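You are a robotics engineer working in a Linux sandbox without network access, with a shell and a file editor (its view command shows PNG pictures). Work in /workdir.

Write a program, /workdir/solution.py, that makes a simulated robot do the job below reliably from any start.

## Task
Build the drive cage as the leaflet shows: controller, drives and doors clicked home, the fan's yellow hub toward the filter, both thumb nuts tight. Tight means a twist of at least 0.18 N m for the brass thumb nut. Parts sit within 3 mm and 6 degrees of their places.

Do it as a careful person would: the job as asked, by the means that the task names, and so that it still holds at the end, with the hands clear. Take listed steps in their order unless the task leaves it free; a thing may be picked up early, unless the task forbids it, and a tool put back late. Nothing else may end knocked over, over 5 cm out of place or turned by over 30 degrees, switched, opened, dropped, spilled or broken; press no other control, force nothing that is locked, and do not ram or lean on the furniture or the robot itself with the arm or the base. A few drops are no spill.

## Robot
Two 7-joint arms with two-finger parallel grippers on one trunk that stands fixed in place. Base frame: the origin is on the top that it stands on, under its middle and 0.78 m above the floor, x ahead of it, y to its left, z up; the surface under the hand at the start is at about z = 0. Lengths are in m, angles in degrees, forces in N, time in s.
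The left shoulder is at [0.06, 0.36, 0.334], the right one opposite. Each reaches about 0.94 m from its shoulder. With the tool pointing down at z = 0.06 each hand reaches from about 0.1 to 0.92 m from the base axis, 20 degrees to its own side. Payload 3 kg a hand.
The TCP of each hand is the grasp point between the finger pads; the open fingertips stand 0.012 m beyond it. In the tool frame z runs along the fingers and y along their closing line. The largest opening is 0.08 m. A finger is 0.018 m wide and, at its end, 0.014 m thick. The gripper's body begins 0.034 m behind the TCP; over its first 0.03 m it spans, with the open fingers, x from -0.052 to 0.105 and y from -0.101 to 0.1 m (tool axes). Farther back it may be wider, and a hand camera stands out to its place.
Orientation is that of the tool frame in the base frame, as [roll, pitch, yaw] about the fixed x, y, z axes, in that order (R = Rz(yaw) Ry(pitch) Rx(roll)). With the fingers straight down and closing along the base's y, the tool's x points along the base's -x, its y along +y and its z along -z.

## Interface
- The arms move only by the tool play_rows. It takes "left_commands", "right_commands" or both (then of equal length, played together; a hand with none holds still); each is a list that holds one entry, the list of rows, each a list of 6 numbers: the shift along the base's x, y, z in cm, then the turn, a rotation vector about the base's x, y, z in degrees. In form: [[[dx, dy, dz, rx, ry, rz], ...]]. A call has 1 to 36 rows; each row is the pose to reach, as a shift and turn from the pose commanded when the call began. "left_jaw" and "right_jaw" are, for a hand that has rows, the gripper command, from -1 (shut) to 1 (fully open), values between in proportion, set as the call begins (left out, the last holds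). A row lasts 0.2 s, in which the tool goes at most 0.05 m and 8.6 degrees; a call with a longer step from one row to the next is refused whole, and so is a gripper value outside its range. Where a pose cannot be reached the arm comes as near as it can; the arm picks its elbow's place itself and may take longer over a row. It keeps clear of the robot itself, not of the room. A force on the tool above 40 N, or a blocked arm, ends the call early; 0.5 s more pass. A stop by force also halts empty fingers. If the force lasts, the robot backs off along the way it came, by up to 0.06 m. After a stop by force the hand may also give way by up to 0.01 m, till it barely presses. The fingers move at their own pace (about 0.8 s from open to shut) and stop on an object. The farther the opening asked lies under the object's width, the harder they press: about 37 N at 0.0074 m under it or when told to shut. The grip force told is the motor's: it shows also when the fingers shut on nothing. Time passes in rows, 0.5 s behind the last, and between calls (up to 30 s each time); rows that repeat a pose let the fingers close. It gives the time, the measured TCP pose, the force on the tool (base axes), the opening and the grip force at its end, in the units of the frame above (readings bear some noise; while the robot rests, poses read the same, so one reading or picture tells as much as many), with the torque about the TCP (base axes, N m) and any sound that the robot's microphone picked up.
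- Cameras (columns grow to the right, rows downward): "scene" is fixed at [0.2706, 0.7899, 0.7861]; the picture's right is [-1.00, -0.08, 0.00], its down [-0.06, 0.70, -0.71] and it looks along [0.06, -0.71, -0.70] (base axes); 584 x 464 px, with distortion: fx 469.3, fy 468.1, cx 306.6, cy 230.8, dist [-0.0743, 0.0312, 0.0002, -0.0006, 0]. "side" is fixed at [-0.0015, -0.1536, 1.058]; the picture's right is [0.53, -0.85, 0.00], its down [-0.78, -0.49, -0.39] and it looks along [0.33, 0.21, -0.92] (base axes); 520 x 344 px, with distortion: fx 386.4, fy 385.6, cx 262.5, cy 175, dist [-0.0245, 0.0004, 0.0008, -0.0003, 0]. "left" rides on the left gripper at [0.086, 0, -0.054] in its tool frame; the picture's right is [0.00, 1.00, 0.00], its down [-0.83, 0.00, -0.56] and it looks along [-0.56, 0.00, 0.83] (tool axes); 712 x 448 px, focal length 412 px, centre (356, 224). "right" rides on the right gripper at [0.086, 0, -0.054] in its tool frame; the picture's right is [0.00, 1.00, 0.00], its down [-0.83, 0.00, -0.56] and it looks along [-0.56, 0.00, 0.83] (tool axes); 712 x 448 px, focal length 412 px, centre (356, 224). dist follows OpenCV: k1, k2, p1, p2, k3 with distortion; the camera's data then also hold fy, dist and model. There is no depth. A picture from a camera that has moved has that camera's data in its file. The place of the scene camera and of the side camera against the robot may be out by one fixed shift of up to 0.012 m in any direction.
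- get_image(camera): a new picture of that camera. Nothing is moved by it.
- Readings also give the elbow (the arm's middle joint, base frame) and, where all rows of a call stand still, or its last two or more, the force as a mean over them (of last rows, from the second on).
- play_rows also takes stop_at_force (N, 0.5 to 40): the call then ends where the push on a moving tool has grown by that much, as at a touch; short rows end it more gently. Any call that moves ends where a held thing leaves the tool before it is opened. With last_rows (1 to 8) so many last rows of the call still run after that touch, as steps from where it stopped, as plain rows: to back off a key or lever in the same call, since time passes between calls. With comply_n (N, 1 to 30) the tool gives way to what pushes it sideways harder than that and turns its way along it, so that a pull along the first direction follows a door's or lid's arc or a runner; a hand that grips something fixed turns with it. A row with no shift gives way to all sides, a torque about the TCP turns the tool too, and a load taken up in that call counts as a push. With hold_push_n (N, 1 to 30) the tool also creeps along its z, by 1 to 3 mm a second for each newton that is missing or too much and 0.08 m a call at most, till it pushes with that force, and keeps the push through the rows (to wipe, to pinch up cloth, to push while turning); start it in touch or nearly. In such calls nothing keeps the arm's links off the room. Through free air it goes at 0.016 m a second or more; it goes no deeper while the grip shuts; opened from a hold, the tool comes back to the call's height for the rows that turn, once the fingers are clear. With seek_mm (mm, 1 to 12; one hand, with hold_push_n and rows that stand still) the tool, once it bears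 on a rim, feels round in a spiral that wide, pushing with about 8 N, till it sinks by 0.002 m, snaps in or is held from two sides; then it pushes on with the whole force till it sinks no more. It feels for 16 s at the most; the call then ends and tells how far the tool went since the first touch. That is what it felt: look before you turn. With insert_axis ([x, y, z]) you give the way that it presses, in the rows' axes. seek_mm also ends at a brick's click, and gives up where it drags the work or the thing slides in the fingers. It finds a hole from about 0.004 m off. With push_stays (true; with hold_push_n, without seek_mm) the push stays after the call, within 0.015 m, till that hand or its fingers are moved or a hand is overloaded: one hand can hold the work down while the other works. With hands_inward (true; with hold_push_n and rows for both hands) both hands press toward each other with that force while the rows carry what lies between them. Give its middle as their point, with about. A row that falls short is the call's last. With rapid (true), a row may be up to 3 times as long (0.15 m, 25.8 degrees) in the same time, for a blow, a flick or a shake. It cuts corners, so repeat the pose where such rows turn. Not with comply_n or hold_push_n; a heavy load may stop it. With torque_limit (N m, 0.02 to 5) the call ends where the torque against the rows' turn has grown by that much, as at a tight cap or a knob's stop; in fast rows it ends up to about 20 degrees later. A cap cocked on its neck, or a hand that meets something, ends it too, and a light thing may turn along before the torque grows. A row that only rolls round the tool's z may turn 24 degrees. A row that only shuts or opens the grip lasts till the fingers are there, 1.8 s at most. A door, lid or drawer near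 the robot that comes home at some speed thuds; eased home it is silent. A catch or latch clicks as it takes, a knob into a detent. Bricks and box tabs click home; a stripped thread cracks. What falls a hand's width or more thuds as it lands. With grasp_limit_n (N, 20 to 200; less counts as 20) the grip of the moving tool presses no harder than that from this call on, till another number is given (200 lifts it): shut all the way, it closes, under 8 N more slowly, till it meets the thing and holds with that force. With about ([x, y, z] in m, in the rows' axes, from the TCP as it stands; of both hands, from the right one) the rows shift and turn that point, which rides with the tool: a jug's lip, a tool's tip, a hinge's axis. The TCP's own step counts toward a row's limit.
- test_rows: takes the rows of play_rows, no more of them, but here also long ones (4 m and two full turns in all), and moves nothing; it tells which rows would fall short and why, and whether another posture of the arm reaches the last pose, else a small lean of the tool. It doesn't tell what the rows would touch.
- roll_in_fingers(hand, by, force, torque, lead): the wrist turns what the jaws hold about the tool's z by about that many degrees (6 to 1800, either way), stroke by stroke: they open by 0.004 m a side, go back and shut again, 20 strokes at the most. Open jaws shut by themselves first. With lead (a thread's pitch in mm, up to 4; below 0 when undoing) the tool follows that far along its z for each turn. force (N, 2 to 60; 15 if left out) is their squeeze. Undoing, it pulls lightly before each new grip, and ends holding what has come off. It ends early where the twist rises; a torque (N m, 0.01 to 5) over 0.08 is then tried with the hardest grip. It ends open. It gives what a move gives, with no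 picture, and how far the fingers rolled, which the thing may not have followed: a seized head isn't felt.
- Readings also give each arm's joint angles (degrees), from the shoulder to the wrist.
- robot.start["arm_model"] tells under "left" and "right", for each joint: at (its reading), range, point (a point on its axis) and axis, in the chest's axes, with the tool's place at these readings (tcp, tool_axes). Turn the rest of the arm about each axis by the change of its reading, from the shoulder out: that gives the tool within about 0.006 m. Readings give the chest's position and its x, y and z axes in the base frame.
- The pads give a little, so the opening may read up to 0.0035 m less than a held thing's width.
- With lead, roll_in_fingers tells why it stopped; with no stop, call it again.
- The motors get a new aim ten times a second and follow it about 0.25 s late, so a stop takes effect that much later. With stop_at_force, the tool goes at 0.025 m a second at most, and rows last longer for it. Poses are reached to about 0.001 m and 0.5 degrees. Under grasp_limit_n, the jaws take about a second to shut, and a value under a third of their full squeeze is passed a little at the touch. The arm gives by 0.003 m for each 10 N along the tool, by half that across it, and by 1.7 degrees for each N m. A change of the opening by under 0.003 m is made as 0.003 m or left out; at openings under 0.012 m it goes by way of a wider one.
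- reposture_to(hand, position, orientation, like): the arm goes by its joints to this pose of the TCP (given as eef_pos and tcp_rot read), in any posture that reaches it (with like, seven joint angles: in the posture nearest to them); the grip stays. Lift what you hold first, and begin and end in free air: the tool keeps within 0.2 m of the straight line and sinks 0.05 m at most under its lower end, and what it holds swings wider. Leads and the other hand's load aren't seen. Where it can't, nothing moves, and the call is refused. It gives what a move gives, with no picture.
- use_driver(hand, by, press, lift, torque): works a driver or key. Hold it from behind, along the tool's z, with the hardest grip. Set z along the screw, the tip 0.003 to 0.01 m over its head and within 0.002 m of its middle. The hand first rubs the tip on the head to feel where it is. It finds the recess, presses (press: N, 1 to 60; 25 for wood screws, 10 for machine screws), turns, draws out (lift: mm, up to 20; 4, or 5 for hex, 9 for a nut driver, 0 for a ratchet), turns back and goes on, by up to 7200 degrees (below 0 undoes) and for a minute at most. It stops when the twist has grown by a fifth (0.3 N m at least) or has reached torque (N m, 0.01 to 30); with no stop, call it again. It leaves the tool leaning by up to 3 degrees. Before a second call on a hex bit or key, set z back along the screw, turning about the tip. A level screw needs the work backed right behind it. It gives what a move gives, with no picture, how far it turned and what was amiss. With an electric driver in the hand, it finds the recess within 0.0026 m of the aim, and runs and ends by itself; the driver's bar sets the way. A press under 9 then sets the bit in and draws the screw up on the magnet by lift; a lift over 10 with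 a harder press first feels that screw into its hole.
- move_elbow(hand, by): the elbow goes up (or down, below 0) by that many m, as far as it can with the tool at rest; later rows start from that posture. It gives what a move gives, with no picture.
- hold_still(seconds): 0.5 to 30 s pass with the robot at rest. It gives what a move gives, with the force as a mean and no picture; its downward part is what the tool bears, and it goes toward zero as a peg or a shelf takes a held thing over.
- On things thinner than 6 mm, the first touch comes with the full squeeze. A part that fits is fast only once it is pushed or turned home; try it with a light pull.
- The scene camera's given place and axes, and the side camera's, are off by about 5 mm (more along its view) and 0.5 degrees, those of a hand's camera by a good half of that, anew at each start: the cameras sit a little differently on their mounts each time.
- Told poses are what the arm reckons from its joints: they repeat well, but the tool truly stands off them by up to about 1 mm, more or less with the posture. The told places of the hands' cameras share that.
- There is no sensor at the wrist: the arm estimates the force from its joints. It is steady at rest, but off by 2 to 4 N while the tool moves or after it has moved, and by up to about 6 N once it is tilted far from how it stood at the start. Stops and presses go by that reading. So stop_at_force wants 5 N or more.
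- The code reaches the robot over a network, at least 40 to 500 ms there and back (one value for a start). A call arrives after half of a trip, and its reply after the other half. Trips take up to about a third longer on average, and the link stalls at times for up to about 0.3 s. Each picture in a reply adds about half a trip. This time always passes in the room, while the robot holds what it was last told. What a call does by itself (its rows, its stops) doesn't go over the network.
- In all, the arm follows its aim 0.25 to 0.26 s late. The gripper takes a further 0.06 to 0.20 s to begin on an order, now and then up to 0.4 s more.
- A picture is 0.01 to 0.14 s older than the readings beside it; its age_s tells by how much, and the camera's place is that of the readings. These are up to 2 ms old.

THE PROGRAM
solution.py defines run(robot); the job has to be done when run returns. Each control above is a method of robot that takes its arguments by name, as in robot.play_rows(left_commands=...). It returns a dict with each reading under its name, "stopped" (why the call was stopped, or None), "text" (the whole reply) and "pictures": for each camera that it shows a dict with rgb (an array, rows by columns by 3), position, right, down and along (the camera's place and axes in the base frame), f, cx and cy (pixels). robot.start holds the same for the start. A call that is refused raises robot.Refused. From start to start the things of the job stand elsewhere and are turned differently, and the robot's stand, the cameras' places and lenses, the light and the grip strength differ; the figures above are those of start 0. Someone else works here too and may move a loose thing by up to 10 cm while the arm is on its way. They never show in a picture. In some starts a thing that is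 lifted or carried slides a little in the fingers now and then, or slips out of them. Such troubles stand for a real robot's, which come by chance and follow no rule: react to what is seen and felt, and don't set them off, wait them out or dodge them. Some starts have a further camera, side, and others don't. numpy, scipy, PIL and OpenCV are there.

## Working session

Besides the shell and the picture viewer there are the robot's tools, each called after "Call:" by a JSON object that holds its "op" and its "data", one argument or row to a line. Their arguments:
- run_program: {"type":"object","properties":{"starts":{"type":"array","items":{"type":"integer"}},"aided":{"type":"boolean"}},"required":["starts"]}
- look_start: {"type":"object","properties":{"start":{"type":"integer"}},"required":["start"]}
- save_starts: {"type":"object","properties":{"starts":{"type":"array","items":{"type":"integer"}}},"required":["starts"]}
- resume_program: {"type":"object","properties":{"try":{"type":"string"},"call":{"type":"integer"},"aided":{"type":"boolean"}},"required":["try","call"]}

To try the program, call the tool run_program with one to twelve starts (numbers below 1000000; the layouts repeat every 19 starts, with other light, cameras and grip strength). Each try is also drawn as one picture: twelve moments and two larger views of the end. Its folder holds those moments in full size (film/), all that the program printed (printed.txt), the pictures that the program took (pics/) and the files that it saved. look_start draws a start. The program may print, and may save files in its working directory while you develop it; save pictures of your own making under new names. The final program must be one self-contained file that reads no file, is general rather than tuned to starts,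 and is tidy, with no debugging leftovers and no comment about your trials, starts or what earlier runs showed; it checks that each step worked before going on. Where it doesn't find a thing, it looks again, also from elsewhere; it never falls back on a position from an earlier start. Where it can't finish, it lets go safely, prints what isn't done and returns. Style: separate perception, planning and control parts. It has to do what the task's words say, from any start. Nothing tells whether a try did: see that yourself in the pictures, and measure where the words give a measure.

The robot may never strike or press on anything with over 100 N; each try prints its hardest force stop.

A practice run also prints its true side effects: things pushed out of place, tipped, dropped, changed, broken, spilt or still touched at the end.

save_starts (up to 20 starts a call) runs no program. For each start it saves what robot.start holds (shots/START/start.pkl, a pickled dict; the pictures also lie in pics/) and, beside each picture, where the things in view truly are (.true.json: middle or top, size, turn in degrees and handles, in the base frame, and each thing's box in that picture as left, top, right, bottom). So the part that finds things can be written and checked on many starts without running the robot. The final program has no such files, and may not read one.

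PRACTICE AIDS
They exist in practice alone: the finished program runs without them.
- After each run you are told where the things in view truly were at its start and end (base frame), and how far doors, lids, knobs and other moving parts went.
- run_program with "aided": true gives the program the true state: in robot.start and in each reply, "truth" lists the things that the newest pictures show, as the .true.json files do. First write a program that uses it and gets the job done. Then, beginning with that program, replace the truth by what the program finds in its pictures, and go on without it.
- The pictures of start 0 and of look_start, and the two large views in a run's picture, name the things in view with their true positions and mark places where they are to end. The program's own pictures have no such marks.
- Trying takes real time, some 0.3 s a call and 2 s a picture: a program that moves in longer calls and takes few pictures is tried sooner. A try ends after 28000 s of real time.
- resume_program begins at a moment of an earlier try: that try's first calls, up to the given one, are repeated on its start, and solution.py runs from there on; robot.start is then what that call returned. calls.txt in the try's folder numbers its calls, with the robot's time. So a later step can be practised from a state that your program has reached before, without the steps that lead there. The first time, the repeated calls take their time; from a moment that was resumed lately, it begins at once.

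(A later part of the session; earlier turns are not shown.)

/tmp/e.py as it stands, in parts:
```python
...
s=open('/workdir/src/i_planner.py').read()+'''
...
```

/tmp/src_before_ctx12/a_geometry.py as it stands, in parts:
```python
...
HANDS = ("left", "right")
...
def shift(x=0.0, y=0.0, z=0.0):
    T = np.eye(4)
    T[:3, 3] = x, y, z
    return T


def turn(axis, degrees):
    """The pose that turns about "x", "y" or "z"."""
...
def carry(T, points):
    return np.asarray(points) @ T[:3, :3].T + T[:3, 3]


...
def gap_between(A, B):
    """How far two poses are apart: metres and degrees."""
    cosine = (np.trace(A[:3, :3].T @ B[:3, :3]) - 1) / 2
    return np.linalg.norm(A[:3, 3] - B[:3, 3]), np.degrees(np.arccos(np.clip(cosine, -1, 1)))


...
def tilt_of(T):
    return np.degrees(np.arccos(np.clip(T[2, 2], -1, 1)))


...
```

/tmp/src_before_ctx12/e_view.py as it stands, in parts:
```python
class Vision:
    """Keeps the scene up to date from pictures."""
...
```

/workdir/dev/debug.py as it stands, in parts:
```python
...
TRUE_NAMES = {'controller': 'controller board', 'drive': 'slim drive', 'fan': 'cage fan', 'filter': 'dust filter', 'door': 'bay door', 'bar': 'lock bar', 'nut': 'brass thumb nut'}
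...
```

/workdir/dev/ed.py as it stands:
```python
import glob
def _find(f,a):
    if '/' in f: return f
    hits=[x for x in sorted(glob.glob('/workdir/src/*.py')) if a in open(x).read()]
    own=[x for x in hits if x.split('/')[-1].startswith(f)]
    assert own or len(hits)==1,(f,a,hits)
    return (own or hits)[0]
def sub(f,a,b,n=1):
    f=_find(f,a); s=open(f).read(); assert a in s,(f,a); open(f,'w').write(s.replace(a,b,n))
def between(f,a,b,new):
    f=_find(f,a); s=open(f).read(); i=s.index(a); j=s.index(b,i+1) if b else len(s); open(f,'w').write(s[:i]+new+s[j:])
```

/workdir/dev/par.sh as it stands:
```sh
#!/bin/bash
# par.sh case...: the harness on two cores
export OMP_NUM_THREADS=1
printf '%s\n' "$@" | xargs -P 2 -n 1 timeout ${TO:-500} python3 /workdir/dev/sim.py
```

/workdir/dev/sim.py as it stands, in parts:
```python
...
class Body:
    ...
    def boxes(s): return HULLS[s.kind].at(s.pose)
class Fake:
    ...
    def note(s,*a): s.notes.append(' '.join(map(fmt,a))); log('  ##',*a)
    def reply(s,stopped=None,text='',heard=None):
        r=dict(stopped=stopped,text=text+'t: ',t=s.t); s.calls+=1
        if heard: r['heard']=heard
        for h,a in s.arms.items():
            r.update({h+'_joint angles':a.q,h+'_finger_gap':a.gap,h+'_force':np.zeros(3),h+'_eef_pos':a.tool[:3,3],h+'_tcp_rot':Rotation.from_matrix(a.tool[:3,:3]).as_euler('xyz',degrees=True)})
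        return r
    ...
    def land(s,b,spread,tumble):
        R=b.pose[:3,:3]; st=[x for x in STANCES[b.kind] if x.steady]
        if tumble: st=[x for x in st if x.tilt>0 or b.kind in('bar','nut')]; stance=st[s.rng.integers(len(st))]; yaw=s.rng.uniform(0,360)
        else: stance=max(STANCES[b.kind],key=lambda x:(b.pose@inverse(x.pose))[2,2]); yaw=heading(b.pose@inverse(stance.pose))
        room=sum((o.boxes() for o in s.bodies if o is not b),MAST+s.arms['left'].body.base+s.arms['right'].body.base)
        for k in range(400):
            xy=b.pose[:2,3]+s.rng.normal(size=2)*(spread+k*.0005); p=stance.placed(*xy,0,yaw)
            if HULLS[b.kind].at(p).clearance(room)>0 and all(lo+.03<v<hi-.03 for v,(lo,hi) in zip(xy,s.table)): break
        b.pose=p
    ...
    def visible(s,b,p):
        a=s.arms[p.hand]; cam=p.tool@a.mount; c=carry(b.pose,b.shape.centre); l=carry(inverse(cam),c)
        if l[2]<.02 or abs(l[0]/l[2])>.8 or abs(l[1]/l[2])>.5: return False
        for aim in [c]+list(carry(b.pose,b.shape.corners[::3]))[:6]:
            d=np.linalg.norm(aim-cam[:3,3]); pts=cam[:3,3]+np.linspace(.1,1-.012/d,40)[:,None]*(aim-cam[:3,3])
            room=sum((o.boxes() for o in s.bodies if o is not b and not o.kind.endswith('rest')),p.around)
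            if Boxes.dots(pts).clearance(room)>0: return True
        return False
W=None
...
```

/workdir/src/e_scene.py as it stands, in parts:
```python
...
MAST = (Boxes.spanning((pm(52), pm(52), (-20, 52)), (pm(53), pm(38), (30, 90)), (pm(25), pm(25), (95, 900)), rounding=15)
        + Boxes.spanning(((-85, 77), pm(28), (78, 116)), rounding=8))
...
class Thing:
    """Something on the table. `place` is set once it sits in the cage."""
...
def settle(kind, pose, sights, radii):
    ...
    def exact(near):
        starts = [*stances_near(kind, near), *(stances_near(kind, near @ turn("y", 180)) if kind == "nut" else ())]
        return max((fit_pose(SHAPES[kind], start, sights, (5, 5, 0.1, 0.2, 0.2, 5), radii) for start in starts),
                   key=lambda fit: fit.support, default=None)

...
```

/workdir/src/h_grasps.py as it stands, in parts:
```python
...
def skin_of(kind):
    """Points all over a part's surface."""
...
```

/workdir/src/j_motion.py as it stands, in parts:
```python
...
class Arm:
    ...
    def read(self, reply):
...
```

```bash
cd /workdir && python3 - <<'E'
exec(open('dev/ed.py').read())
sub('e_scene','''for start in starts),
                   key=lambda fit: fit.support, default=None)''','''for start in starts),
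                   key=lambda fit: fit.support - 0.04 * (gap_between(near, fit.pose)[1] > 90), default=None)''')
sub('/workdir/dev/sim.py','''        room=sum((o.boxes() for o in s.bodies if o is not b),MAST+''','''        if b.kind=='nut' and not tumble and 73<tilt_of(b.pose)<111:
            b.pose=shift(*b.pose[:2,3],.0128)@turn('z',np.degrees(np.arctan2(b.pose[1,2],b.pose[0,2])))@turn('y',90); return
        room=sum((o.boxes() for o in s.bodies if o is not b),MAST+''')
E
sed -n 122,200p dev/sim.py | cut -c1-260; (time TO=900 dev/par.sh 1 9 0 2 3 4) 2>&1 | grep -v "COLLISION rows .* hand nut" | cut -c1-220
```

```text
        return s.reply(text='the twist at the wrist rose to the torque asked for' if b.tight else '')
    def hold_still(s,seconds): return s.reply()
    def visible(s,b,p):
        a=s.arms[p.hand]; cam=p.tool@a.mount; c=carry(b.pose,b.shape.centre); l=carry(inverse(cam),c)
        if l[2]<.02 or abs(l[0]/l[2])>.8 or abs(l[1]/l[2])>.5: return False
        for aim in [c]+list(carry(b.pose,b.shape.corners[::3]))[:6]:
            d=np.linalg.norm(aim-cam[:3,3]); pts=cam[:3,3]+np.linspace(.1,1-.012/d,40)[:,None]*(aim-cam[:3,3])
            room=sum((o.boxes() for o in s.bodies if o is not b and not o.kind.endswith('rest')),p.around)
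            if Boxes.dots(pts).clearance(room)>0: return True
        return False
W=None
def _near_is(b,a): return W.target is not None and np.allclose(W.target.pose,b.pose,atol=1e-4)
_again=Planner.grasp_again
def _grasp_again(self,arm,thing,*a):
    W.target=Thing(thing.kind,thing.pose.copy()); g=_again(self,arm,thing,*a); W.skew=g.skew if g else 0; return g
Planner.grasp_again=_grasp_again
def _snap(self,arm):
    o=self.planner.partner(arm); W.t+=.3; W.pics+=1
    return types.SimpleNamespace(hand=arm.hand,tool=arm.tool,gap=arm.gap,around=MAST+arm.body.base+o.body.base+o.boxes(),balance=lambda g:None)
Motion.snap=_snap
def _near(thing,within): 
    c=[b for b in W.bodies if b.kind==thing.kind and np.linalg.norm(b.pose[:3,3]-thing.pose[:3,3])<within]
    return min(c,key=lambda b:np.linalg.norm(b.pose[:3,3]-thing.pose[:3,3])) if c else None
def _track(self,thing,pictures):
    b=_near(thing,.014)
    if not b or not any(W.visible(b,p) for p in pictures) or b.kind!='nut' and gap_between(b.pose,thing.pose)[1]>20: return False
    thing.pose=b.pose.copy(); return True
def _discover(self,scans,kind,count,region=None):
    out=[]
    for b in W.bodies:
        if len(out)<count and b.kind==kind and b.place is None and not any(t.kind==kind and np.linalg.norm(t.pose[:3,3]-b.pose[:3,3])<.01 for t in self.scene.things) and any(W.visible(b,p) for p in scans):
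            out.append(Thing(kind,b.pose.copy())); self.scene.things.append(out[-1])
    return out
def _rise(self,thing,pictures):
    b=[b for b in W.bodies if b.place is thing.place]
    return b[0].rise if b and any(W.visible(b[0],p) for p in pictures) else None
def _held(thing,tool,sights,anew):
    b=[a.load for a in W.arms.values() if a.load]
    return types.SimpleNamespace(pose=b[0].pose.copy() if b else thing.pose,support=.9*len(b),count=99)
Vision.track,Vision.discover,Vision.rise_in_place,Vision.held_pose=_track,_discover,_rise,staticmethod(_held)
Vision.scans=lambda s,p,without=():p; Vision.sight=Vision.anchored=lambda s,p,without=():p; Vision.faces_right_way=lambda s,t,p:True
if os.path.exists('/workdir/dev/sim_more.py'): exec(open('/workdir/dev/sim_more.py').read())
def log_reply(c,r): DEV['t']=r['t']
def simulate(k,seed=0,prepare=None):
    global W
    start,state=pickle.load(open('/workdir/dev/states/%d.pkl'%k,'rb')); W=Fake(start,state,seed*100+k); W.pics=0; W.target=None; j=W.job=Job(W); dev_restore(j,state,True); j.done=0
    for a in j.arms: a.read(W.reply()); a.aim=a.tool
    DEV.update(job=j,t=W.t,t0=time.time(),log=open('/tmp/sim_%d_%d.log'%(k,seed),'w'))
    for pl in j.places[:int(os.environ.get('FROM',0))]:
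        t=[t for t in j.scene.things if t.kind==pl.kind and t.place is None][0]; b=_near(t,.001); t.pose=j.scene.cage.pose@pl.pose; b.pose=t.pose.copy(); t.place=b.place=pl; j.done+=1
    if prepare: prepare(j)
    t0=time.process_time(); out='OK'; troubles=[]
    global print
    print=lambda *a,**k:(troubles.append(' '.join(map(str,a))) if 'file' not in k else __builtins__.print(*a,**k))
    try: j.build()
    except Trouble as t: out='FAILED at %d: %s'%(j.done,t)
    except Exception: out=traceback.format_exc()[-700:]
    else: j.finish()
    del print
    if out=='OK' and not all(b.place and b.rise<1e-6 for b in W.bodies if b.kind in TRUE_NAMES): out='WRONG'
    import collections
    print('%d:%d'%(k,seed),out,'| cpu %.0f robot %.0f calls %d pics %d picks %d drops %d'%(time.process_time()-t0,W.t,W.calls,W.pics,W.picks,W.drops),dict(collections.Counter(troubles)),flush=True)
    for n in W.notes[:int(os.environ.get('V',4))]: print('     ',n[:170])
    return j
if __name__=='__main__' and sys.argv[0].endswith('sim.py'):
    for a in sys.argv[1:]: simulate(*map(int,a.split(':')))
9:0 OK | cpu 34 robot 1113 calls 449 pics 154 picks 21 drops 0 {}
1:0 OK | cpu 39 robot 1076 calls 439 pics 154 picks 21 drops 0 {}
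0:0 OK | cpu 41 robot 1037 calls 423 pics 152 picks 20 drops 0 {}
2:0 d, pictures, thing.pose, thing)
  File "/workdir/src/e_view.py", line 105, in find_fallen
    scans = self.strays(pictures, [known])
  File "/workdir/src/e_view.py", line 101, in strays
    return [Strays(self.sight(picture, without), self.scene.extent) for picture in pictures]
            ~~~~~~^^^^^^^^^^^^^^^^^^^^^^^^^^^^^^^^^^^^^^^^^^^^^^^^^
  File "/workdir/src/d_tumbled.py", line 31, in __init__
    super().__init__(sight, extent)
    ~~~~~~~~~~~~~~~~^^^^^^^^^^^^^^^
  File "/workdir/src/d_search.py", line 38, in __init__
    self.sight, picture = sight, sight.picture
                                 ^^^^^^^^^^^^^
AttributeError: 'types.SimpleNamespace' object has no attribute 'picture'
 | cpu 70 robot 906 calls 424 pics 150 picks 21 drops 0 {}
3:0 OK | cpu 57 robot 1066 calls 440 pics 153 picks 21 drops 0 {}
4:0 OK | cpu 67 robot 1138 calls 473 pics 160 picks 23 drops 0 {}

real	2m59.815s
user	5m5.160s
sys	0m6.749s
```

```bash
cd /workdir && cat > dev/sim_more.py <<'E'
def _fallen(self,kind,pictures,guess,known=None):
    c=[b for b in W.bodies if b.kind==kind and b.place is None and np.linalg.norm(b.pose[:3,3]-guess[:3,3])<.08 and any(W.visible(b,p) for p in pictures)
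       and not any(t is not known and t.kind==kind and np.linalg.norm(t.pose[:3,3]-b.pose[:3,3])<.01 for t in self.scene.things)]
    return Thing(kind,c[0].pose.copy(),.9) if c else None
Vision.find_fallen=_fallen; Vision.strays=lambda s,p,without=():p; Vision.faces_right_way=lambda s,t,p,surely=True:True
def stray_spot(*a): return None
_rows=Fake.play_rows
def _play(s,hold_push_n=None,insert_axis=None,**k):
    if hold_push_n:
        h=[h for h in HANDS if h+'_commands' in k][0]; a=s.arms[h]; b=min([b for b in s.bodies if b.kind in TRUE_NAMES],key=lambda b:np.linalg.norm(carry(b.pose,skin_of(b.kind))-a.tool[:3,3],axis=1).min())
        b.pose=shift(*np.array(k[h+'_commands'][0][-1][:2])/100)@b.pose; s.note('drag',b.kind)
    elif k.get('stop_at_force') and any(a.gap<.001 and not a.load and a.tool[2,3]<.07 and h+'_commands' in k and len(k[h+'_commands'][0])==11 for h,a in s.arms.items()):
        h=[h for h in HANDS if h+'_commands' in k][0]; k[h+'_commands']=[k[h+'_commands'][0][:6]]; _rows(s,**k)
        return s.reply("the force on the tool changed by as much as was asked; the commanded pose now lies on the row's line")
    return _rows(s,**k)
Fake.play_rows=_play
E
tail -12 /tmp/sim_2_0.log | cut -c1-200; TO=900 dev/par.sh 2 5 2>&1 | grep -v "COLLISION rows .* hand nut" | cut -c1-220; grep -E "TROUBLE|pick |set down" /tmp/sim_2_0.log | tail -22 | cut -c1-150
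```

```text
[718 69]  miss 0.00 <-0.0 -0.0 -0.0|-0.0 -0.0 -0.0>
[721 70]  lowered 5.00 5.00 -0.00 [0. 0. 0.]
[757 70]  roll  None <362.5 129.6 160.7|-180.0 -0.0 -150.1>
[763 70]  swing left 0.00
[826 70]  roll  None <362.5 129.6 162.4|180.0 -0.0 -135.0>
[886 70]  roll the twist at the wrist rose to the torque asked for None <362.5 129.6 160.2|180.0 -0.0 -135.0>
[886 70]   ## COLLISION rows right hand nut -5.97 <362.5 129.6 160.2|180.0 -0.0 -135.0>
[894 70] === fill nut 100.00
[897 71]  swing right 0.00
[900 71]  swing right 0.00
[902 71]  swing right 0.00
[906 71]  swing right 0.00
5:0 OK | cpu 43 robot 1044 calls 423 pics 152 picks 20 drops 0 {}
2:0 FAILED at 13: the nut doesn't go into its place | cpu 83 robot 1013 calls 476 pics 176 picks 21 drops 0 {'nut: no hand can take it as it lies': 14}
[536 59] pick door right <600.0 -395.0 13.9|0.0 -35.0 -60.0> hold <0.0 -18.0 15.0|180.0 15.0 0.0> 0.04
[574 64] pick door left <192.9 -247.1 11.0|88.7 -90.0 0.0> hold <3.0 5.1 -0.1|90.0 0.0 -90.0> 0.04
[591 65] set down <480.0 235.0 11.0|90.0 -90.0 0.0>
[601 65] pick door right <480.0 235.0 11.0|90.0 -90.0 0.0> hold <4.0 -18.0 12.0|180.0 -80.0 180.0> 0.04
[619 66] set down <510.0 -65.0 13.9|0.0 -35.0 -90.0>
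[629 66] pick door right <510.0 -65.0 13.9|0.0 -35.0 -90.0> hold <0.0 -18.0 15.0|180.0 15.0 0.0> 0.04
[668 67] pick bar right <458.7 -299.0 19.0|0.0 0.0 91.9> hold <-38.0 0.0 4.0|180.0 0.0 180.0> 0.03
[693 68] pick nut right <528.8 -256.7 6.5|0.0 0.0 -11.9> hold <0.0 0.0 7.5|180.0 0.0 -150.0> 0.04
[906 70] TROUBLE no hand can take it as it lies
[916 71] TROUBLE no hand can take it as it lies
[924 72] TROUBLE no hand can take it as it lies
[932 73] TROUBLE no hand can take it as it lies
[940 74] TROUBLE no hand can take it as it lies
[948 75] TROUBLE no hand can take it as it lies
[956 77] TROUBLE no hand can take it as it lies
[965 78] TROUBLE no hand can take it as it lies
[973 79] TROUBLE no hand can take it as it lies
[981 80] TROUBLE no hand can take it as it lies
[989 81] TROUBLE no hand can take it as it lies
[997 82] TROUBLE no hand can take it as it lies
[1005 83] TROUBLE no hand can take it as it lies
[1013 84] TROUBLE no hand can take it as it lies
```

```bash
cd /workdir && wc -l src/*.py && ls dev && tail -30 /tmp/sim_2_0.log | cut -c1-220
```

```text
   277 src/a_geometry.py
   110 src/b_shapes.py
   238 src/c_edges.py
   223 src/d_search.py
   132 src/d_tumbled.py
   220 src/e_scene.py
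   166 src/e_view.py
   108 src/f_kinematics.py
    64 src/g_clearance.py
   179 src/h_grasps.py
   502 src/i_planner.py
   255 src/j_motion.py
   528 src/k_job.py
  3002 total
ba.py
base.py
build.py
cal0.pkl
debug.py
ed.py
exp.py
fingers.pkl
lg.sh
lib.py
loc_cases.txt
mkstates.py
mont.py
mount0.pkl
par.sh
resume.txt
rs.sh
sim.py
sim_more.py
states
t_check.py
t_checks.py
t_final.py
t_fing.py
t_fing2.py
t_flip.py
t_held.py
t_loc.py
t_mount.py
t_odd.py
t_plan.py
t_polish.py
t_survey.py
t_track.py
t_tracks.py
tools.py
truth.py
why.py
x_drop.py
x_survey.py
x_two.py
[956 77]  swing right 0.00
[956 77] TROUBLE no hand can take it as it lies
[956 77] === fill nut 100.00
[962 78]  swing right 0.00
[965 78]  swing right 0.00
[965 78] TROUBLE no hand can take it as it lies
[965 78] === fill nut 100.00
[970 79]  swing right 0.00
[973 79]  swing right 0.00
[973 79] TROUBLE no hand can take it as it lies
[973 79] === fill nut 100.00
[978 80]  swing right 0.00
[981 80]  swing right 0.00
[981 80] TROUBLE no hand can take it as it lies
[981 80] === fill nut 100.00
[986 81]  swing right 0.00
[989 81]  swing right 0.00
[989 81] TROUBLE no hand can take it as it lies
[989 81] === fill nut 100.00
[994 82]  swing right 0.00
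[997 82]  swing right 0.00
[997 82] TROUBLE no hand can take it as it lies
[997 82] === fill nut 100.00
[1002 83]  swing right 0.00
[1005 83]  swing right 0.00
[1005 83] TROUBLE no hand can take it as it lies
[1005 83] === fill nut 100.00
[1010 84]  swing right 0.00
[1013 84]  swing right 0.00
[1013 84] TROUBLE no hand can take it as it lies
```

```bash
cd /workdir && cat src/h_grasps.py src/i_planner.py
```

```text
# --- Grasps.

class Grasp:
    """How the tool holds a part: its pose in the part's frame, the width between the pads, and the opening
    that the fingers come with. Of the grasps in one family only the best that fits is tried."""

    def __init__(self, hold, width, opening, cost=0.0, family=None, skew=None):
        self.hold, self.width, self.opening, self.cost, self.family = hold, width, opening, cost, family
        self.rough, self.skew = skew is not None, skew or 0.0  # the closing fingers swivel the part by `skew`

    def fits(self, gap):
        """Whether the fingers read as if they held the part this way."""
        if self.rough:
            return 0.0015 < gap < self.opening - 0.003
        return max(0.0015, self.width - 0.0038) < gap < self.width + 0.002

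    def released(self):
        """The opening at which the fingers have let go."""
        return self.opening if self.rough else float(np.clip(self.width + RELEASE, LEAST_OPENING, 0.08))


RELEASE, LEAST_OPENING = 0.007, 0.0125
PAD = np.array(list(itertools.product(np.linspace(-8, 8, 7), [0], np.linspace(-6, 10.5, 12)))) * MM


def pinches(kind, across, faces, patch, points, leans, spares=(12, 8), cost=0.0, least=0.14):
    """Grasps that close along the part's "x" or "y" on two faces. `patch` is their extent in the other two
    axes, where the TCP lies at one of `points`; all in mm. The tool leans about the closing line, and at `least`
    such a share of a pad touches."""
    axis, width, grasps = "xy".index(across), np.ptp(faces) * MM, []
    upright = turn("z", 90 - 90 * axis) @ DOWN
    for (u, v), lean, flip in itertools.product(points, leans, (0, 180)):
        hold = shift(*np.insert([u, v], axis, np.mean(faces)) * MM) @ turn(across, lean) @ upright @ turn("z", flip)
        pad = np.delete(carry(hold, PAD), axis, 1) / MM
        touching = np.all((pad >= np.min(patch, 1)) & (pad <= np.max(patch, 1)), 1).mean()
        if touching >= least:
            grasps += [Grasp(hold, width, min(0.08, width + spare * MM),
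                             cost + (1 - touching) + abs(u - points[0][0]) / 100 + 0.15 * rank,
                             (across, faces, lean, flip, round(u / 20))) for rank, spare in enumerate(spares)]
    return [g for g, room in zip(grasps, hand_room(grasps, np.eye(4), HULLS[kind])) if room > 0.8 * MM]


def hand_room(grasps, pose, room):
    """For each grasp of a part at `pose`, the gap between the open hand and the room."""
    gaps, openings = np.zeros(len(grasps)), np.round([g.opening for g in grasps], 4)
    for opening in np.unique(openings):
        same = np.flatnonzero(openings == opening)
        tools = pose @ np.array([grasps[i].hold for i in same])
        gaps[same] = hand_boxes(opening).at(tools).clearances(room, far=0.004).reshape(len(same), -1).min(1)
    return gaps


def grid(us, vs):
    return list(itertools.product(us, vs))


def both_ways(*values):
    return (0, *(sign * value for value in values for sign in (1, -1)))


def edge_pinches(kind, thickness, length, height):
    """Grasps on the side edges of a plate: from its top end, and from over a face for where it lies flat."""
    middle, patch = np.mean(thickness), (thickness, length)
    return (pinches(kind, "y", pm(35), patch, [(middle, height)], both_ways(22, 45), (10,), 0.8)
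            + pinches(kind, "y", pm(35), patch, grid(middle + np.array(both_ways(*np.arange(0.7, 15, 0.7))), [height]),
                      both_ways(66, 75)[1:], (10,), 0.6, least=0.02))


@functools.cache
def grasps_of(kind):
    """Plates are taken by their faces, or else by their edges; doors by the ends of their grip."""
    upright = both_ways(12, 24, 34, 44)
    if kind == "controller":
        return (pinches(kind, "x", (-4, 4), (pm(19.5), (3, 52.5)), grid((0, 7, -7), (46, 49, 52)), upright, (10, 8))
                + edge_pinches(kind, (-8, 1), pm(55), 46))
    if kind == "drive":
        return (pinches(kind, "x", pm(3.5), (pm(35), pm(50)), grid((0, 12, -12, 24, -24), (43, 47)), upright)
                + edge_pinches(kind, pm(3.5), pm(50), 43))
    if kind == "fan":
        return (pinches(kind, "x", pm(7.5), (pm(35), pm(35)), grid((0, 12, -12), (30,)), upright)
                + edge_pinches(kind, pm(7.5), pm(35), 29))
    if kind == "filter":
        return (pinches(kind, "x", pm(2.5), ((-28, -4), (40, 64)), grid((-16,), (58, 61)), upright)
                + edge_pinches(kind, pm(2.5), (-64, 46), 38))
    if kind == "door":
        return pinches(kind, "y", (-34.3, -2.3), (pm(4), (-0.9, 14.4)), grid([0, *range(-12, 13)], range(7, 19)),
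                       both_ways(15, 70, 80, 100, 115), (10, 6))
    if kind == "bar":
        return pinches(kind, "y", pm(9), (pm(110), pm(4)), grid((0, 38, -38, 44, -44), (4, 9.5)), (0,), (10, 7))
    return [Grasp(turn("z", yaw) @ g.hold, g.width, g.opening, g.cost, yaw) for yaw in range(0, 360, 30)
            for g in pinches(kind, "y", pm(12.8), (pm(9), (-2.5, 6.5)), [(0, 7.5), (0, 10)], (0,))[::2]]


@functools.cache
def skin_of(kind):
    """Points all over a part's surface."""
    shape, random, points = SHAPES[kind], np.random.default_rng(0), [SHAPES[kind].points]
    for eye in itertools.product((-1, 1), repeat=3):
        aims = random.uniform(shape.corners.min(0), shape.corners.max(0), (1500, 3))
        depth = shape.cast(np.array(eye, float), unit(aims - eye))[0]
        points.append((eye + unit(aims - eye) * depth[:, None])[np.isfinite(depth)])
    return np.vstack(points)


def between_pads(points):
    """Those points of the tool's frame that the pads would close on."""
    return points[np.all((points[:, ::2] >= PAD.min(0)[::2]) & (points[:, ::2] <= PAD.max(0)[::2]), 1)]


def pinched(kind, pose):
    """The middle of what lies between the pads, for a part's pose in the tool frame."""
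    between = between_pads(carry(pose, skin_of(kind)))
    return (between.min(0) + between.max(0)) / 2 if len(between) else np.zeros(3)


def closing_frames(thing):
    """Yields upright frames at a part's middle whose y is a line along which fingers may close on it, each with a
    name. Where the part lies aslant, they also come tilted so that y is one of its own axes."""
    extents = np.ptp(thing.shape.corners, axis=0) * np.linalg.norm(thing.pose[:2, :3], axis=0)
    long = thing.pose[:2, np.argmax(extents * [1.1, 1, 1])]
    for yaw in range(0, 360, 90):
        level = shift(*carry(thing.pose, thing.shape.centre)) @ turn("z", yaw + np.degrees(np.arctan2(long[1], long[0])))
        yield (yaw, "level"), level
        along = level[:3, 1] @ thing.pose[:3, :3]
        own = thing.pose[:3, np.abs(along).argmax()] * np.sign(along[np.abs(along).argmax()])
        if np.abs(along).max() < 0.995:
            ahead = unit(np.cross(own, [0, 0, 1]))
            yield (yaw, "tilted"), frame(level[:3, 3], np.c_[ahead, own, np.cross(ahead, own)])


def rim_grasps(nut):
    """Grasps across a nut's level diameters that lean about them, to get it out of a corner or to turn it over."""
    middle, (x, y, z), grasps = shift(*carry(nut.pose, (0, 0, 2 * MM))), nut.pose[:3, 2], []
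    yaws = np.arange(0, 360, 30) if abs(z) > 0.98 else np.degrees(np.arctan2(y, x)) + np.array([0, 180])
    for (index, yaw), lean, aside, depth in itertools.product(enumerate(yaws), (*both_ways(14, 26), 38, 50),
                                                              (0, 3, 6), (3, 6, 8.5, 10)):
        tool = middle @ turn("z", yaw) @ turn("y", lean) @ DOWN @ shift(np.sign(lean) * aside * MM, 0, -depth * MM)
        grasps.append(Grasp(inverse(nut.pose) @ tool, 0.0256, 0.04, 1 + np.hypot(aside, depth) / 20, (index, lean), 0.0))
    return grasps


def rough_grasps(thing, family=None):
    """Grasps from above on whatever edges a part offers as it lies: good enough to move it to a better spot."""
    if thing.kind == "nut":
        return rim_grasps(thing)
    skin, grasps = carry(thing.pose, skin_of(thing.kind)), []
    for (name, base), lean, along in itertools.product(closing_frames(thing), both_ways(10, 20, 34, 46),
                                                       both_ways(0.12, 0.3, 0.5, 0.7)):
        if family and family[1:3] != (name, lean):
            continue
        local = carry(inverse(base), skin) - [along * thing.shape.radius, 0, 0]
        top = local[np.abs(local[:, 0]) < 8 * MM, 2].max(initial=0.0)
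        for depth in (8, 2, -3, -6):
            tool = base @ shift(along * thing.shape.radius, 0, top - depth * MM) @ turn("y", lean) @ DOWN
            cost = 2 + abs(along) / 2 + (tool[2, 3] - skin[:, 2].min()) * 10
            grasps += closings(thing, tool, carry(inverse(tool), skin), cost, ("rough", name, lean))
    return [g for g, room in zip(grasps, hand_room(grasps, np.eye(4), HULLS[thing.kind])) if room > -MM]


def closings(thing, tool, skin, cost, family):
    """The ways for the fingers to close on what a tool pose has between its pads: square on, or so that they
    swivel it. `skin` is in the tool's frame."""
    between, grasps = between_pads(skin), []
    if len(between) < 15 or not 3 * MM < np.ptp(between[:, 1]) < 0.072:
        return grasps
    low, high = between[:, 1].min(), between[:, 1].max()
    first, second = (between[np.abs(between[:, 1] - face) < 0.6 * MM][:, ::2] for face in (low, high))
    askew = np.linalg.norm(first[:, None] - second, axis=2).min() / (high - low)
    cost += askew + np.abs(np.r_[first, second][:, 0].mean()) * 50
    for skew, spare in grid(both_ways(5, 12, 20, 30), (14, 9)):
        slant = abs(np.tan(np.radians(skew)))
        opening = (high - low) * np.hypot(1, slant) + (spare + 18 * slant) * MM
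        if askew < 0.45 and slant * (high - low) < 0.011 and opening < 0.084:
            hold = inverse(thing.pose) @ swivelled(tool @ shift(y=(low + high) / 2), skew)
            grasps.append(Grasp(hold, high - low, min(0.08, round(opening, 3)), cost + slant + 2 / spare,
                                (*family, skew), skew))
    return grasps


# --- Ways for the arms.

CRUISE = 0.19  # nothing but the leaflet is higher than this
HOVER = 0.008  # a part is lined up this far over its mouth
LIFT = 0.025  # a part that is picked up is raised this far with care
FINGERTIP = 0.0122
NUT_OPENING, NUT_HOLD = 0.036, 0.0105  # the fingers around a nut on its stud, and the TCP over its middle
NUT_START = 0.005  # a nut meets the thread a little more than this over its seat
PRESS_POINTS = {"controller": (-3.2, 0, 55), "drive": (0, 0, 50), "fan": (0, 0, 35), "filter": (0, -16, 64.2),
                "door": (0, -11, 14.4), "bar": (0, 0, 4)}
AIMS = ("ready", "upright", "elsewhere")  # why a part is set down: to go in next, to turn it, or only to free it
ROUTE_MARGIN, LINK_MARGIN, HAND_MARGIN, ARMS_MARGIN = 0.015, 0.005, 0.0008, 0.015
MOST_LEAN = 52  # degrees from straight down
DRAG = 0.045  # how far a part that no hand can take is dragged at a time
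PATIENCE = 10.0  # seconds of computing after which a search for ways makes do with what it has
BODY_MARGIN = 0.028  # the robot may stop a wrist that comes this near to its mast or to the other arm's base
PARKING_SPOTS = ((0.4, 0.42, 0.42), (0.3, 0.42, 0.55), (0.25, 0.42, 0.7), (0.25, 0.3, 0.7), (0.3, 0.58, 0.62))


def trace(start, *goals, step=0.012, turn_step=6.0):
    """Poses in even steps along straight lines through the goals."""
    poses = []
    for goal in goals:
        distance, angle = gap_between(start, goal)
        count = int(max(1, np.ceil(distance / step), np.ceil(angle / turn_step)))
        poses += blend(start, goal, np.arange(1, count + 1) / count)
        start = goal
    return poses


def raised(pose, gear, height=CRUISE):
    """The pose straight above, at which all of the gear is at least at that height."""
    return shift(z=max(0.0, height - gear.at(pose).bottom())) @ pose


def spread_out(postures, apart):
    """Those postures that differ by so many degrees from all before them."""
    kept = np.ones(len(postures), bool)
    for index, posture in enumerate(postures):
        if kept[index]:
            kept[index + 1:] &= np.abs(postures[index + 1:] - posture).max(1) > apart
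    return postures[kept]


def patiently(options, seconds=PATIENCE):
    """Yields options until so much time has been spent on them."""
    end = time.process_time() + seconds
    return itertools.takewhile(lambda _: time.process_time() < end, options)


def lean_of(tool):
    return 180 - tilt_of(tool)


def resting(kind, pose):
    """The pose in which a part is turned the same way, and touches the table under the origin."""
    turned = frame((0, 0, 0), pose[:3, :3])
    return shift(z=-carry(turned, SHAPES[kind].corners)[:, 2].min()) @ turned


class Way:
    """A stretch of tool poses. The arm comes to the first one through free air with `gear` (its hand and load),
    and goes on in straight lines; `checks` are pairs of boxes (hand, room) that must stay apart there."""

    def __init__(self, arm, poses, gear, checks=()):
        self.arm, self.poses, self.gear, self.checks = arm, poses, gear, checks
        self.postures, self.cost, self.effort = None, np.inf, np.inf  # the effort leaves out the journey to it


class Planner:
    def __init__(self, scene, arms):
        self.scene, self.arms = scene, arms
        self.stows = {arm: self.find_stows(arm) for arm in arms}

    def room(self, without=()):
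        return sum((arm.body.base for arm in self.arms), self.scene.boxes(without))

    def partner(self, arm):
        return next(other for other in self.arms if other is not arm)

    @staticmethod
    def sweep(arm, postures, gear):
        """The room that an arm and its gear take in some postures, without the shoulder."""
        return arm.body.boxes(postures, slice(1, None)) + gear.at(arm.linkage.state(postures)[0])

    def whole_sweep(self, arm, postures, gear):
        return self.sweep(arm, postures, gear) + arm.body.boxes(postures, slice(1))

    def find_stows(self, arm):
        """Postures in which an arm can wait, the easiest first, each with the room that it takes."""
        postures = [spread_out(arm.linkage.postures(shift(x, y * arm.side, z) @ DOWN), 18) for x, y, z in PARKING_SPOTS]
        costs = np.concatenate([arm.linkage.strain(q) + 0.12 * rank for rank, q in enumerate(postures)])
        return [(q, self.sweep(arm, q, hand_boxes(0.08)), arm.body.boxes(q, slice(1)))
                for q in np.vstack(postures)[np.argsort(costs)][:np.sum(costs < 1.6)] if abs(q[0]) < 100]

    def free_stows(self, arm, avoid, room):
        """Yields the rank and posture of each stow that stays clear of both rooms."""
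        for rank, (posture, limb, shoulder) in enumerate(self.stows[arm]):
            if avoid.clears(shoulder) and avoid.clears(limb) and limb.clears(room, 0.02):
                yield rank, posture

    def hindrance(self, way, postures, room):
        """What it costs to get the other arm out of a way; infinite where that can't be done."""
        needed = self.whole_sweep(way.arm, postures, way.gear).grown(ARMS_MARGIN / MM + 4)
< truncated lines 286-459 >
...""
        room = self.room()
        return min(filter(None, (self.solve(way, room) for way in ways)), default=None,
                   key=lambda way: way.cost + (way.arm is not last) + gap_between(way.arm.aim, way.poses[0])[1] / 100)

    def pressing(self, thing, rise, last):
        """The way of shut fingertips onto a part that stands over its seat: above it, touching it, and home."""
        hand, ways = hand_boxes(0.0), []
        for arm, yaw in grid(self.arms, (90, -90, 0, 180)):
            home = thing.pose @ shift(*np.array(PRESS_POINTS[thing.kind]) * MM) @ shift(z=FINGERTIP) @ turn("z", yaw) @ DOWN
            touch = shift(z=max(rise, 0.0)) @ home
            checks = [(hand.at(shift(z=-2 * MM) @ home), self.room([thing]))]
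            ways.append(Way(arm, [raised(touch, hand), touch, home], hand_boxes(arm.gap), checks))
        return self.handiest(ways, last)

    def screwing(self, nut, rise, last):
        """The way of open fingers down around a nut on its stud, with room for the wrist to roll."""
        hand, ways = hand_boxes(NUT_OPENING), []
        for arm, yaw in grid(self.arms, range(0, 360, 45)):
            tool = shift(*nut.pose[:3, 3]) @ shift(z=max(rise, 0.0) + NUT_HOLD) @ turn("z", yaw) @ DOWN
            ways.append(Way(arm, [raised(tool, hand), tool], hand + ROLLING))
        return self.handiest(ways, last)

    def lowerings(self, arm, thing):
        """Yields ways straight down onto free spots of the table, for a part whose hold isn't known."""
        room, others, size = self.room([thing]), self.neighbours(thing), thing.shape.radius / MM
        gear = hand_boxes(arm.gap) + Boxes.spanning((pm(size), pm(size), (0, 2 * size)))
        for spots in np.split(self.free_spots(arm, thing), [4, 10]):
            for lean, spot, yaw in itertools.product(both_ways(25), spots, both_ways(45, 90, 135) + (180,)):
                tool = shift(*spot) @ turn("z", yaw) @ turn("y", lean) @ DOWN
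                tool = shift(z=2 * MM - hand_boxes(0.08).at(tool).bottom()) @ tool
                down = trace(shift(z=0.2) @ tool, tool)
                checks = [(hand_boxes(0.08).at(down), room), (arm.gear().grown(10).at(down), others)]
                if way := self.solve(Way(arm, [raised(tool, gear, 0.05), tool], arm.gear(), checks), room):
                    yield way

    def grasp_options(self, thing, arms, grasps=None, margin=1.3 * HAND_MARGIN):
        """Triples of a cost, an arm and a grasp that leaves the hand clear of everything, the likeliest first."""
        grasps = [g for g in (grasps_of(thing.kind) if grasps is None else grasps) if lean_of(thing.pose @ g.hold) < MOST_LEAN]
        best = {}
        for grasp, gap in zip(grasps, hand_room(grasps, thing.pose, self.room([thing]))):
            cost = grasp.cost + (lean_of(thing.pose @ grasp.hold) / 50) ** 2 + max(0.0, 0.002 - gap) * 100
            if gap > margin and cost < best.get(grasp.family, (np.inf,))[0]:
                best[grasp.family] = cost, grasp
        options = [(cost + max(0.0, -thing.pose[1, 3] * arm.side) * 3 + self.distrust(thing, arm, grasp), arm, grasp)
                   for cost, grasp in best.values() for arm in arms]
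        return sorted(options, key=lambda option: option[0])

    @staticmethod
    def distrust(thing, arm, grasp):
        """What counts against a grasp from the failed tries of the same one, and of any from the same direction."""
        return sum(0.6 * (tried.family == grasp.family) + 0.6 * (tried.hold[:3, 2] @ grasp.hold[:3, 2] > 0.985)
                   for other, tried in thing.tries if other is arm)

    def grasp_again(self, arm, thing, grasp, planned):
        """The grasp of the same family for a part that was seen anew; None if the part is far from where it was
        planned for, or if none fits."""
        if thing.kind == "nut":
            thing.pose = thing.pose @ turn("z", heading(inverse(thing.pose) @ planned))
        distance, angle = gap_between(planned, thing.pose)
        if distance > 0.015 or angle > 12:
            return None
        family = [g for g in (rough_grasps(thing, grasp.family) if grasp.rough else grasps_of(thing.kind))
                  if g.family == grasp.family and gap_between(thing.pose @ g.hold, planned @ grasp.hold)[1] < 15]
        options = self.grasp_options(thing, [arm], family) or self.grasp_options(thing, [arm], family, HAND_MARGIN / 2)
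        return options[0][2] if options else None

    def fetching(self, thing, place, arms, last=None, enough=0.0):
        """The best arm, grasp and way to pick a part so that it can go straight into its place."""
        best = (np.inf, None)
        for cost, arm, grasp in self.grasp_options(thing, arms):
            cost += 0.0 if arm is last else 0.3
            if cost + 0.5 < best[0]:
                placing = self.placing(arm, thing.kind, grasp, place)
                way = placing and self.picking(arm, thing, grasp)
                if way and cost + way.cost + placing.cost < best[0]:
                    best = cost + way.cost + placing.cost, (thing, grasp, way)
                    if best[0] < enough:
                        break
        return best

    def next_pick(self, things, place, last):
        """The part, grasp and way to pick next: for the place if one will do, else to set it down in a better way.
        None if no hand can take any of the things."""
        plan = min((self.fetching(thing, place, self.arms, last) for thing in things), key=lambda option: option[0])[1]
        if plan:
            return plan
        for limit, aim in grid((1.6, np.inf), AIMS):
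            options = [(*option, thing) for thing in things if not (thing.set_down and aim == "elsewhere" and limit < np.inf)
                       for option in self.grasp_options(
                           thing, self.arms, rough_grasps(thing) if aim == "elsewhere" or thing.kind == "nut" else None)]
            for _, thing, grasp, way in patiently(self.easiest_first(options, aim), 2 * PATIENCE):
                if way.effort < limit and self.setting_down(way.arm, thing, grasp, place, aim):
                    return thing, grasp, way
        return None

    def easiest_first(self, options, aim):
        """Yields the options (cost, arm, grasp, thing) that serve an aim with their ways, by their total cost."""
        solved = []
        for cost, arm, grasp, thing in patiently(sorted(options, key=lambda option: option[0]), 2 * PATIENCE):
            while solved and solved[0][0] < cost + 0.8:
                yield solved.pop(0)
            way = self.stances_for(thing, grasp, aim) and self.picking(arm, thing, grasp)
            if way:
                solved = sorted(solved + [(cost + way.cost, thing, grasp, way)], key=lambda option: option[0])
        yield from solved

    @staticmethod
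    def stances_for(thing, grasp, aim):
        """The poses at the table's origin in which a grasp can set a part down for an aim, the most upright first.
        A nut is turned about the fingers' line as far as it will go, and then tips onto its rim or its hub."""
        tilt, fall = tilt_of(thing.pose), 15 * MM if aim == "elsewhere" and thing.kind not in ("door", "nut") else 2 * MM
        if thing.kind == "nut" and grasp.rough:
            limit = {"ready": 62, "upright": min(105, tilt - 30), "elsewhere": 181}[aim]
            poses = [resting("nut", turn("y", lean) @ DOWN @ inverse(grasp.hold)) for lean in range(-50, 51, 2)]
            poses = sorted((pose for pose in poses if tilt_of(pose) < limit and (aim != "elsewhere" or stays("nut", pose))),
                           key=tilt_of)
        else:
            limit = {"ready": 45 if thing.kind == "door" else 95, "upright": tilt - 10, "elsewhere": tilt + 10}[aim]
            poses = [s.pose for s in sorted(STANCES[thing.kind], key=lambda s: s.tilt) if s.steady and s.tilt < limit]
            if aim == "elsewhere" and tilt > 20:
                poses.append(resting(thing.kind, thing.pose))
        hand = hand_boxes(grasp.released())
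        return list(itertools.islice((pose for pose in poses if lean_of(pose @ grasp.hold) < MOST_LEAN
                                      and hand.at(pose @ grasp.hold).bottom() > -fall), 1 if thing.kind == "nut" else None))

    def neighbours(self, thing):
        """The room of all else that stands on the table."""
        fixed = sum((arm.body.base for arm in self.arms), MAST + Boxes.dots(self.scene.clutter))
        return sum((other.boxes() for other in self.scene.things if other is not thing), fixed)

    def free_spots(self, arm, thing):
        """Points on the table with room around them: those that have the most and lie well for the arm first."""
        (near, far), (right, left) = self.scene.extent
        points = np.array(grid(np.arange(max(near, 0.15), far - 0.08, 0.03), np.arange(right + 0.08, left - 0.08, 0.03)))
        probes = Boxes.spanning((pm(1), pm(1), (2, 100))).at([shift(x, y) for x, y in points])
        gaps, spots = probes.clearances(self.neighbours(thing), far=0.12), []
        costs = (np.linalg.norm(points - [0.48, 0.25 * arm.side], axis=1) - 3 * gaps
                 + 0.5 * np.linalg.norm(points - thing.pose[:2, 3], axis=1) + 0.3 * (gaps < thing.shape.radius + 0.015))
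        for index in np.argsort(costs):
            if gaps[index] > thing.shape.radius / 2 + 0.02 and all(np.linalg.norm(points[index] - s) > 0.07 for s in spots):
                spots.append(points[index])
        return np.reshape(spots, (-1, 2))

    def setting_down(self, arm, thing, grasp, place, aim):
        """A pose on the table that serves an aim, and the way to set the part down in it; None if there is none."""
        room, others, hand = self.room([thing]), self.neighbours(thing), hand_boxes(grasp.released())
        gear, now = hand + HULLS[thing.kind].at(inverse(grasp.hold)), thing.pose @ grasp.hold
        best, tolerated, end = (np.inf, None), 2.2, time.process_time() + PATIENCE
        for stance, spot in grid(self.stances_for(thing, grasp, aim), self.free_spots(arm, thing)[:12]):
            poses = [shift(*spot) @ turn("z", yaw) @ stance for yaw in range(0, 360, 30)]
            for pose in sorted(poses, key=lambda p: gap_between(p @ grasp.hold, now)[1]):
                tool = shift(z=max(0.8 * MM, MM - hand.at(pose @ grasp.hold).bottom())) @ pose @ grasp.hold
                entry, away = raised(tool, gear, 0.1), tool @ shift(z=-0.11)
                checks = [(hand.at(trace(entry, tool, away)), room), (HULLS[thing.kind].grown(12).at(pose), others)]
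                way = time.process_time() < end and self.solve(Way(arm, [entry, tool, away], gear, checks), room)
                if way and way.effort < 1.3 and way.cost + 0.9 < best[0]:
                    effort = self.effort_from(thing, pose, place, aim) if stays(thing.kind, pose) else 1.0
                    cost = way.cost + (min(effort, 2.5) if aim == "elsewhere" else effort) + sum(
                        np.all(np.array(gap_between(pose, former)) < (0.05, 45)) for former in thing.set_down)
                    best = (cost, (pose, way)) if cost < best[0] else best
            if best[0] < tolerated:
                break
            tolerated += 0.4 * (best[1] is not None)
        return best[1]

    def effort_from(self, thing, pose, place, aim):
        """How hard it is to pick a part up from a pose: for its place, or else to turn it more upright."""
        now, thing.pose = thing.pose, pose
        try:
            plan = self.fetching(thing, place, self.arms, enough=3.0)[1]
            if plan:
                hands = hand_boxes(plan[1].opening).at([shift(z=0.01) @ tool for tool in plan[2].poses])
                return plan[2].effort + 150 * (0.008 - hands.clearance(self.room([thing]), far=0.008))
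            if aim == "ready":
                return np.inf
            options = [(*option, thing) for option in self.grasp_options(thing, self.arms)]
            return next((0.5 + way.effort for *_, way in self.easiest_first(options, "upright")), np.inf)
        finally:
            thing.pose = now

    def drag_shifts(self, thing):
        """Shifts over the table that run a part into nothing, those that leave the most room around it first."""
        others, hull, (low, high) = self.neighbours(thing), thing.boxes(), np.transpose(self.scene.extent)
        now, down, shifts = min(hull.clearance(others), 0.0), shift(z=MM - hull.bottom()), []
        for yaw in range(0, 360, 20):
            step = shift(*turn("z", yaw)[:3, 0] * DRAG)
            end = carry(step @ thing.pose, thing.shape.centre)[:2]
            if hull.at(trace(np.eye(4), step)).clears(others, now - MM) and np.all((end > low + 0.08) & (end < high - 0.08)):
                shifts.append((hull.at(down @ step).clearance(others, far=0.1) + 0.05 * min(np.linalg.norm(end), 0.45), step))
        return [step for _, step in sorted(shifts, key=lambda option: -option[0])]

    @staticmethod
    def touches(thing):
        """Poses in which shut fingertips bear on top of a part; upright ones near its middle first."""
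        skin, middle, points = carry(thing.pose, skin_of(thing.kind)), carry(thing.pose, thing.shape.centre), []
        for point in middle[:2] + np.array(grid(*[both_ways(0.012, 0.024, 0.036, 0.048, 0.07)] * 2)):
            around = [skin[np.linalg.norm(skin[:, :2] - point - offset, axis=1) < 0.004, 2].max(initial=-1.0)
                      for offset in grid(*[pm(0.005)] * 2)]
            if min(around) > 0 and np.ptp(around) < 0.005:
                points.append([*point, np.mean(around)])
        tools = [turn("z", yaw) @ turn("y", lean) @ DOWN for yaw, lean in grid(range(0, 360, 15), (*both_ways(22), 45))]
        tips = [finger_boxes(0.0).at(tool).corners().reshape(-1, 3) for tool in tools]
        tools = [shift(*-tip[tip[:, 2] < tip[:, 2].min() + MM].mean(0)) @ tool for tool, tip in zip(tools, tips)]
        touches = sorted((shift(*point) @ tool for point, tool in grid(points, tools)),
                         key=lambda touch: 15 * np.linalg.norm(touch[:2, 3] - middle[:2]) + lean_of(touch) / 50)
        return np.reshape(touches, (-1, 4, 4))

    def dragging(self, thing):
        """The way of shut fingertips onto a part and along with it into more room: above it, on it, and moved."""
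        hand, room = hand_boxes(0.0), self.room([thing])

        def gaps(poses):
            return hand.at(poses).clearances(room, far=0.005).reshape(len(poses), len(hand)).min(1)

        touches = self.touches(thing)
        touches = touches[gaps(touches) > 3 * MM]
        for step in patiently(self.drag_shifts(thing)[:8], 3 * PATIENCE):
            for touch in touches[gaps(step @ touches) > 3 * MM][:30]:
                poses = [raised(touch, hand), touch, step @ touch, raised(step @ touch, hand)]
                if way := self.handiest([Way(arm, poses, hand, [(hand.at(trace(*poses)), room)]) for arm in self.arms], None):
                    return way
        return None
```

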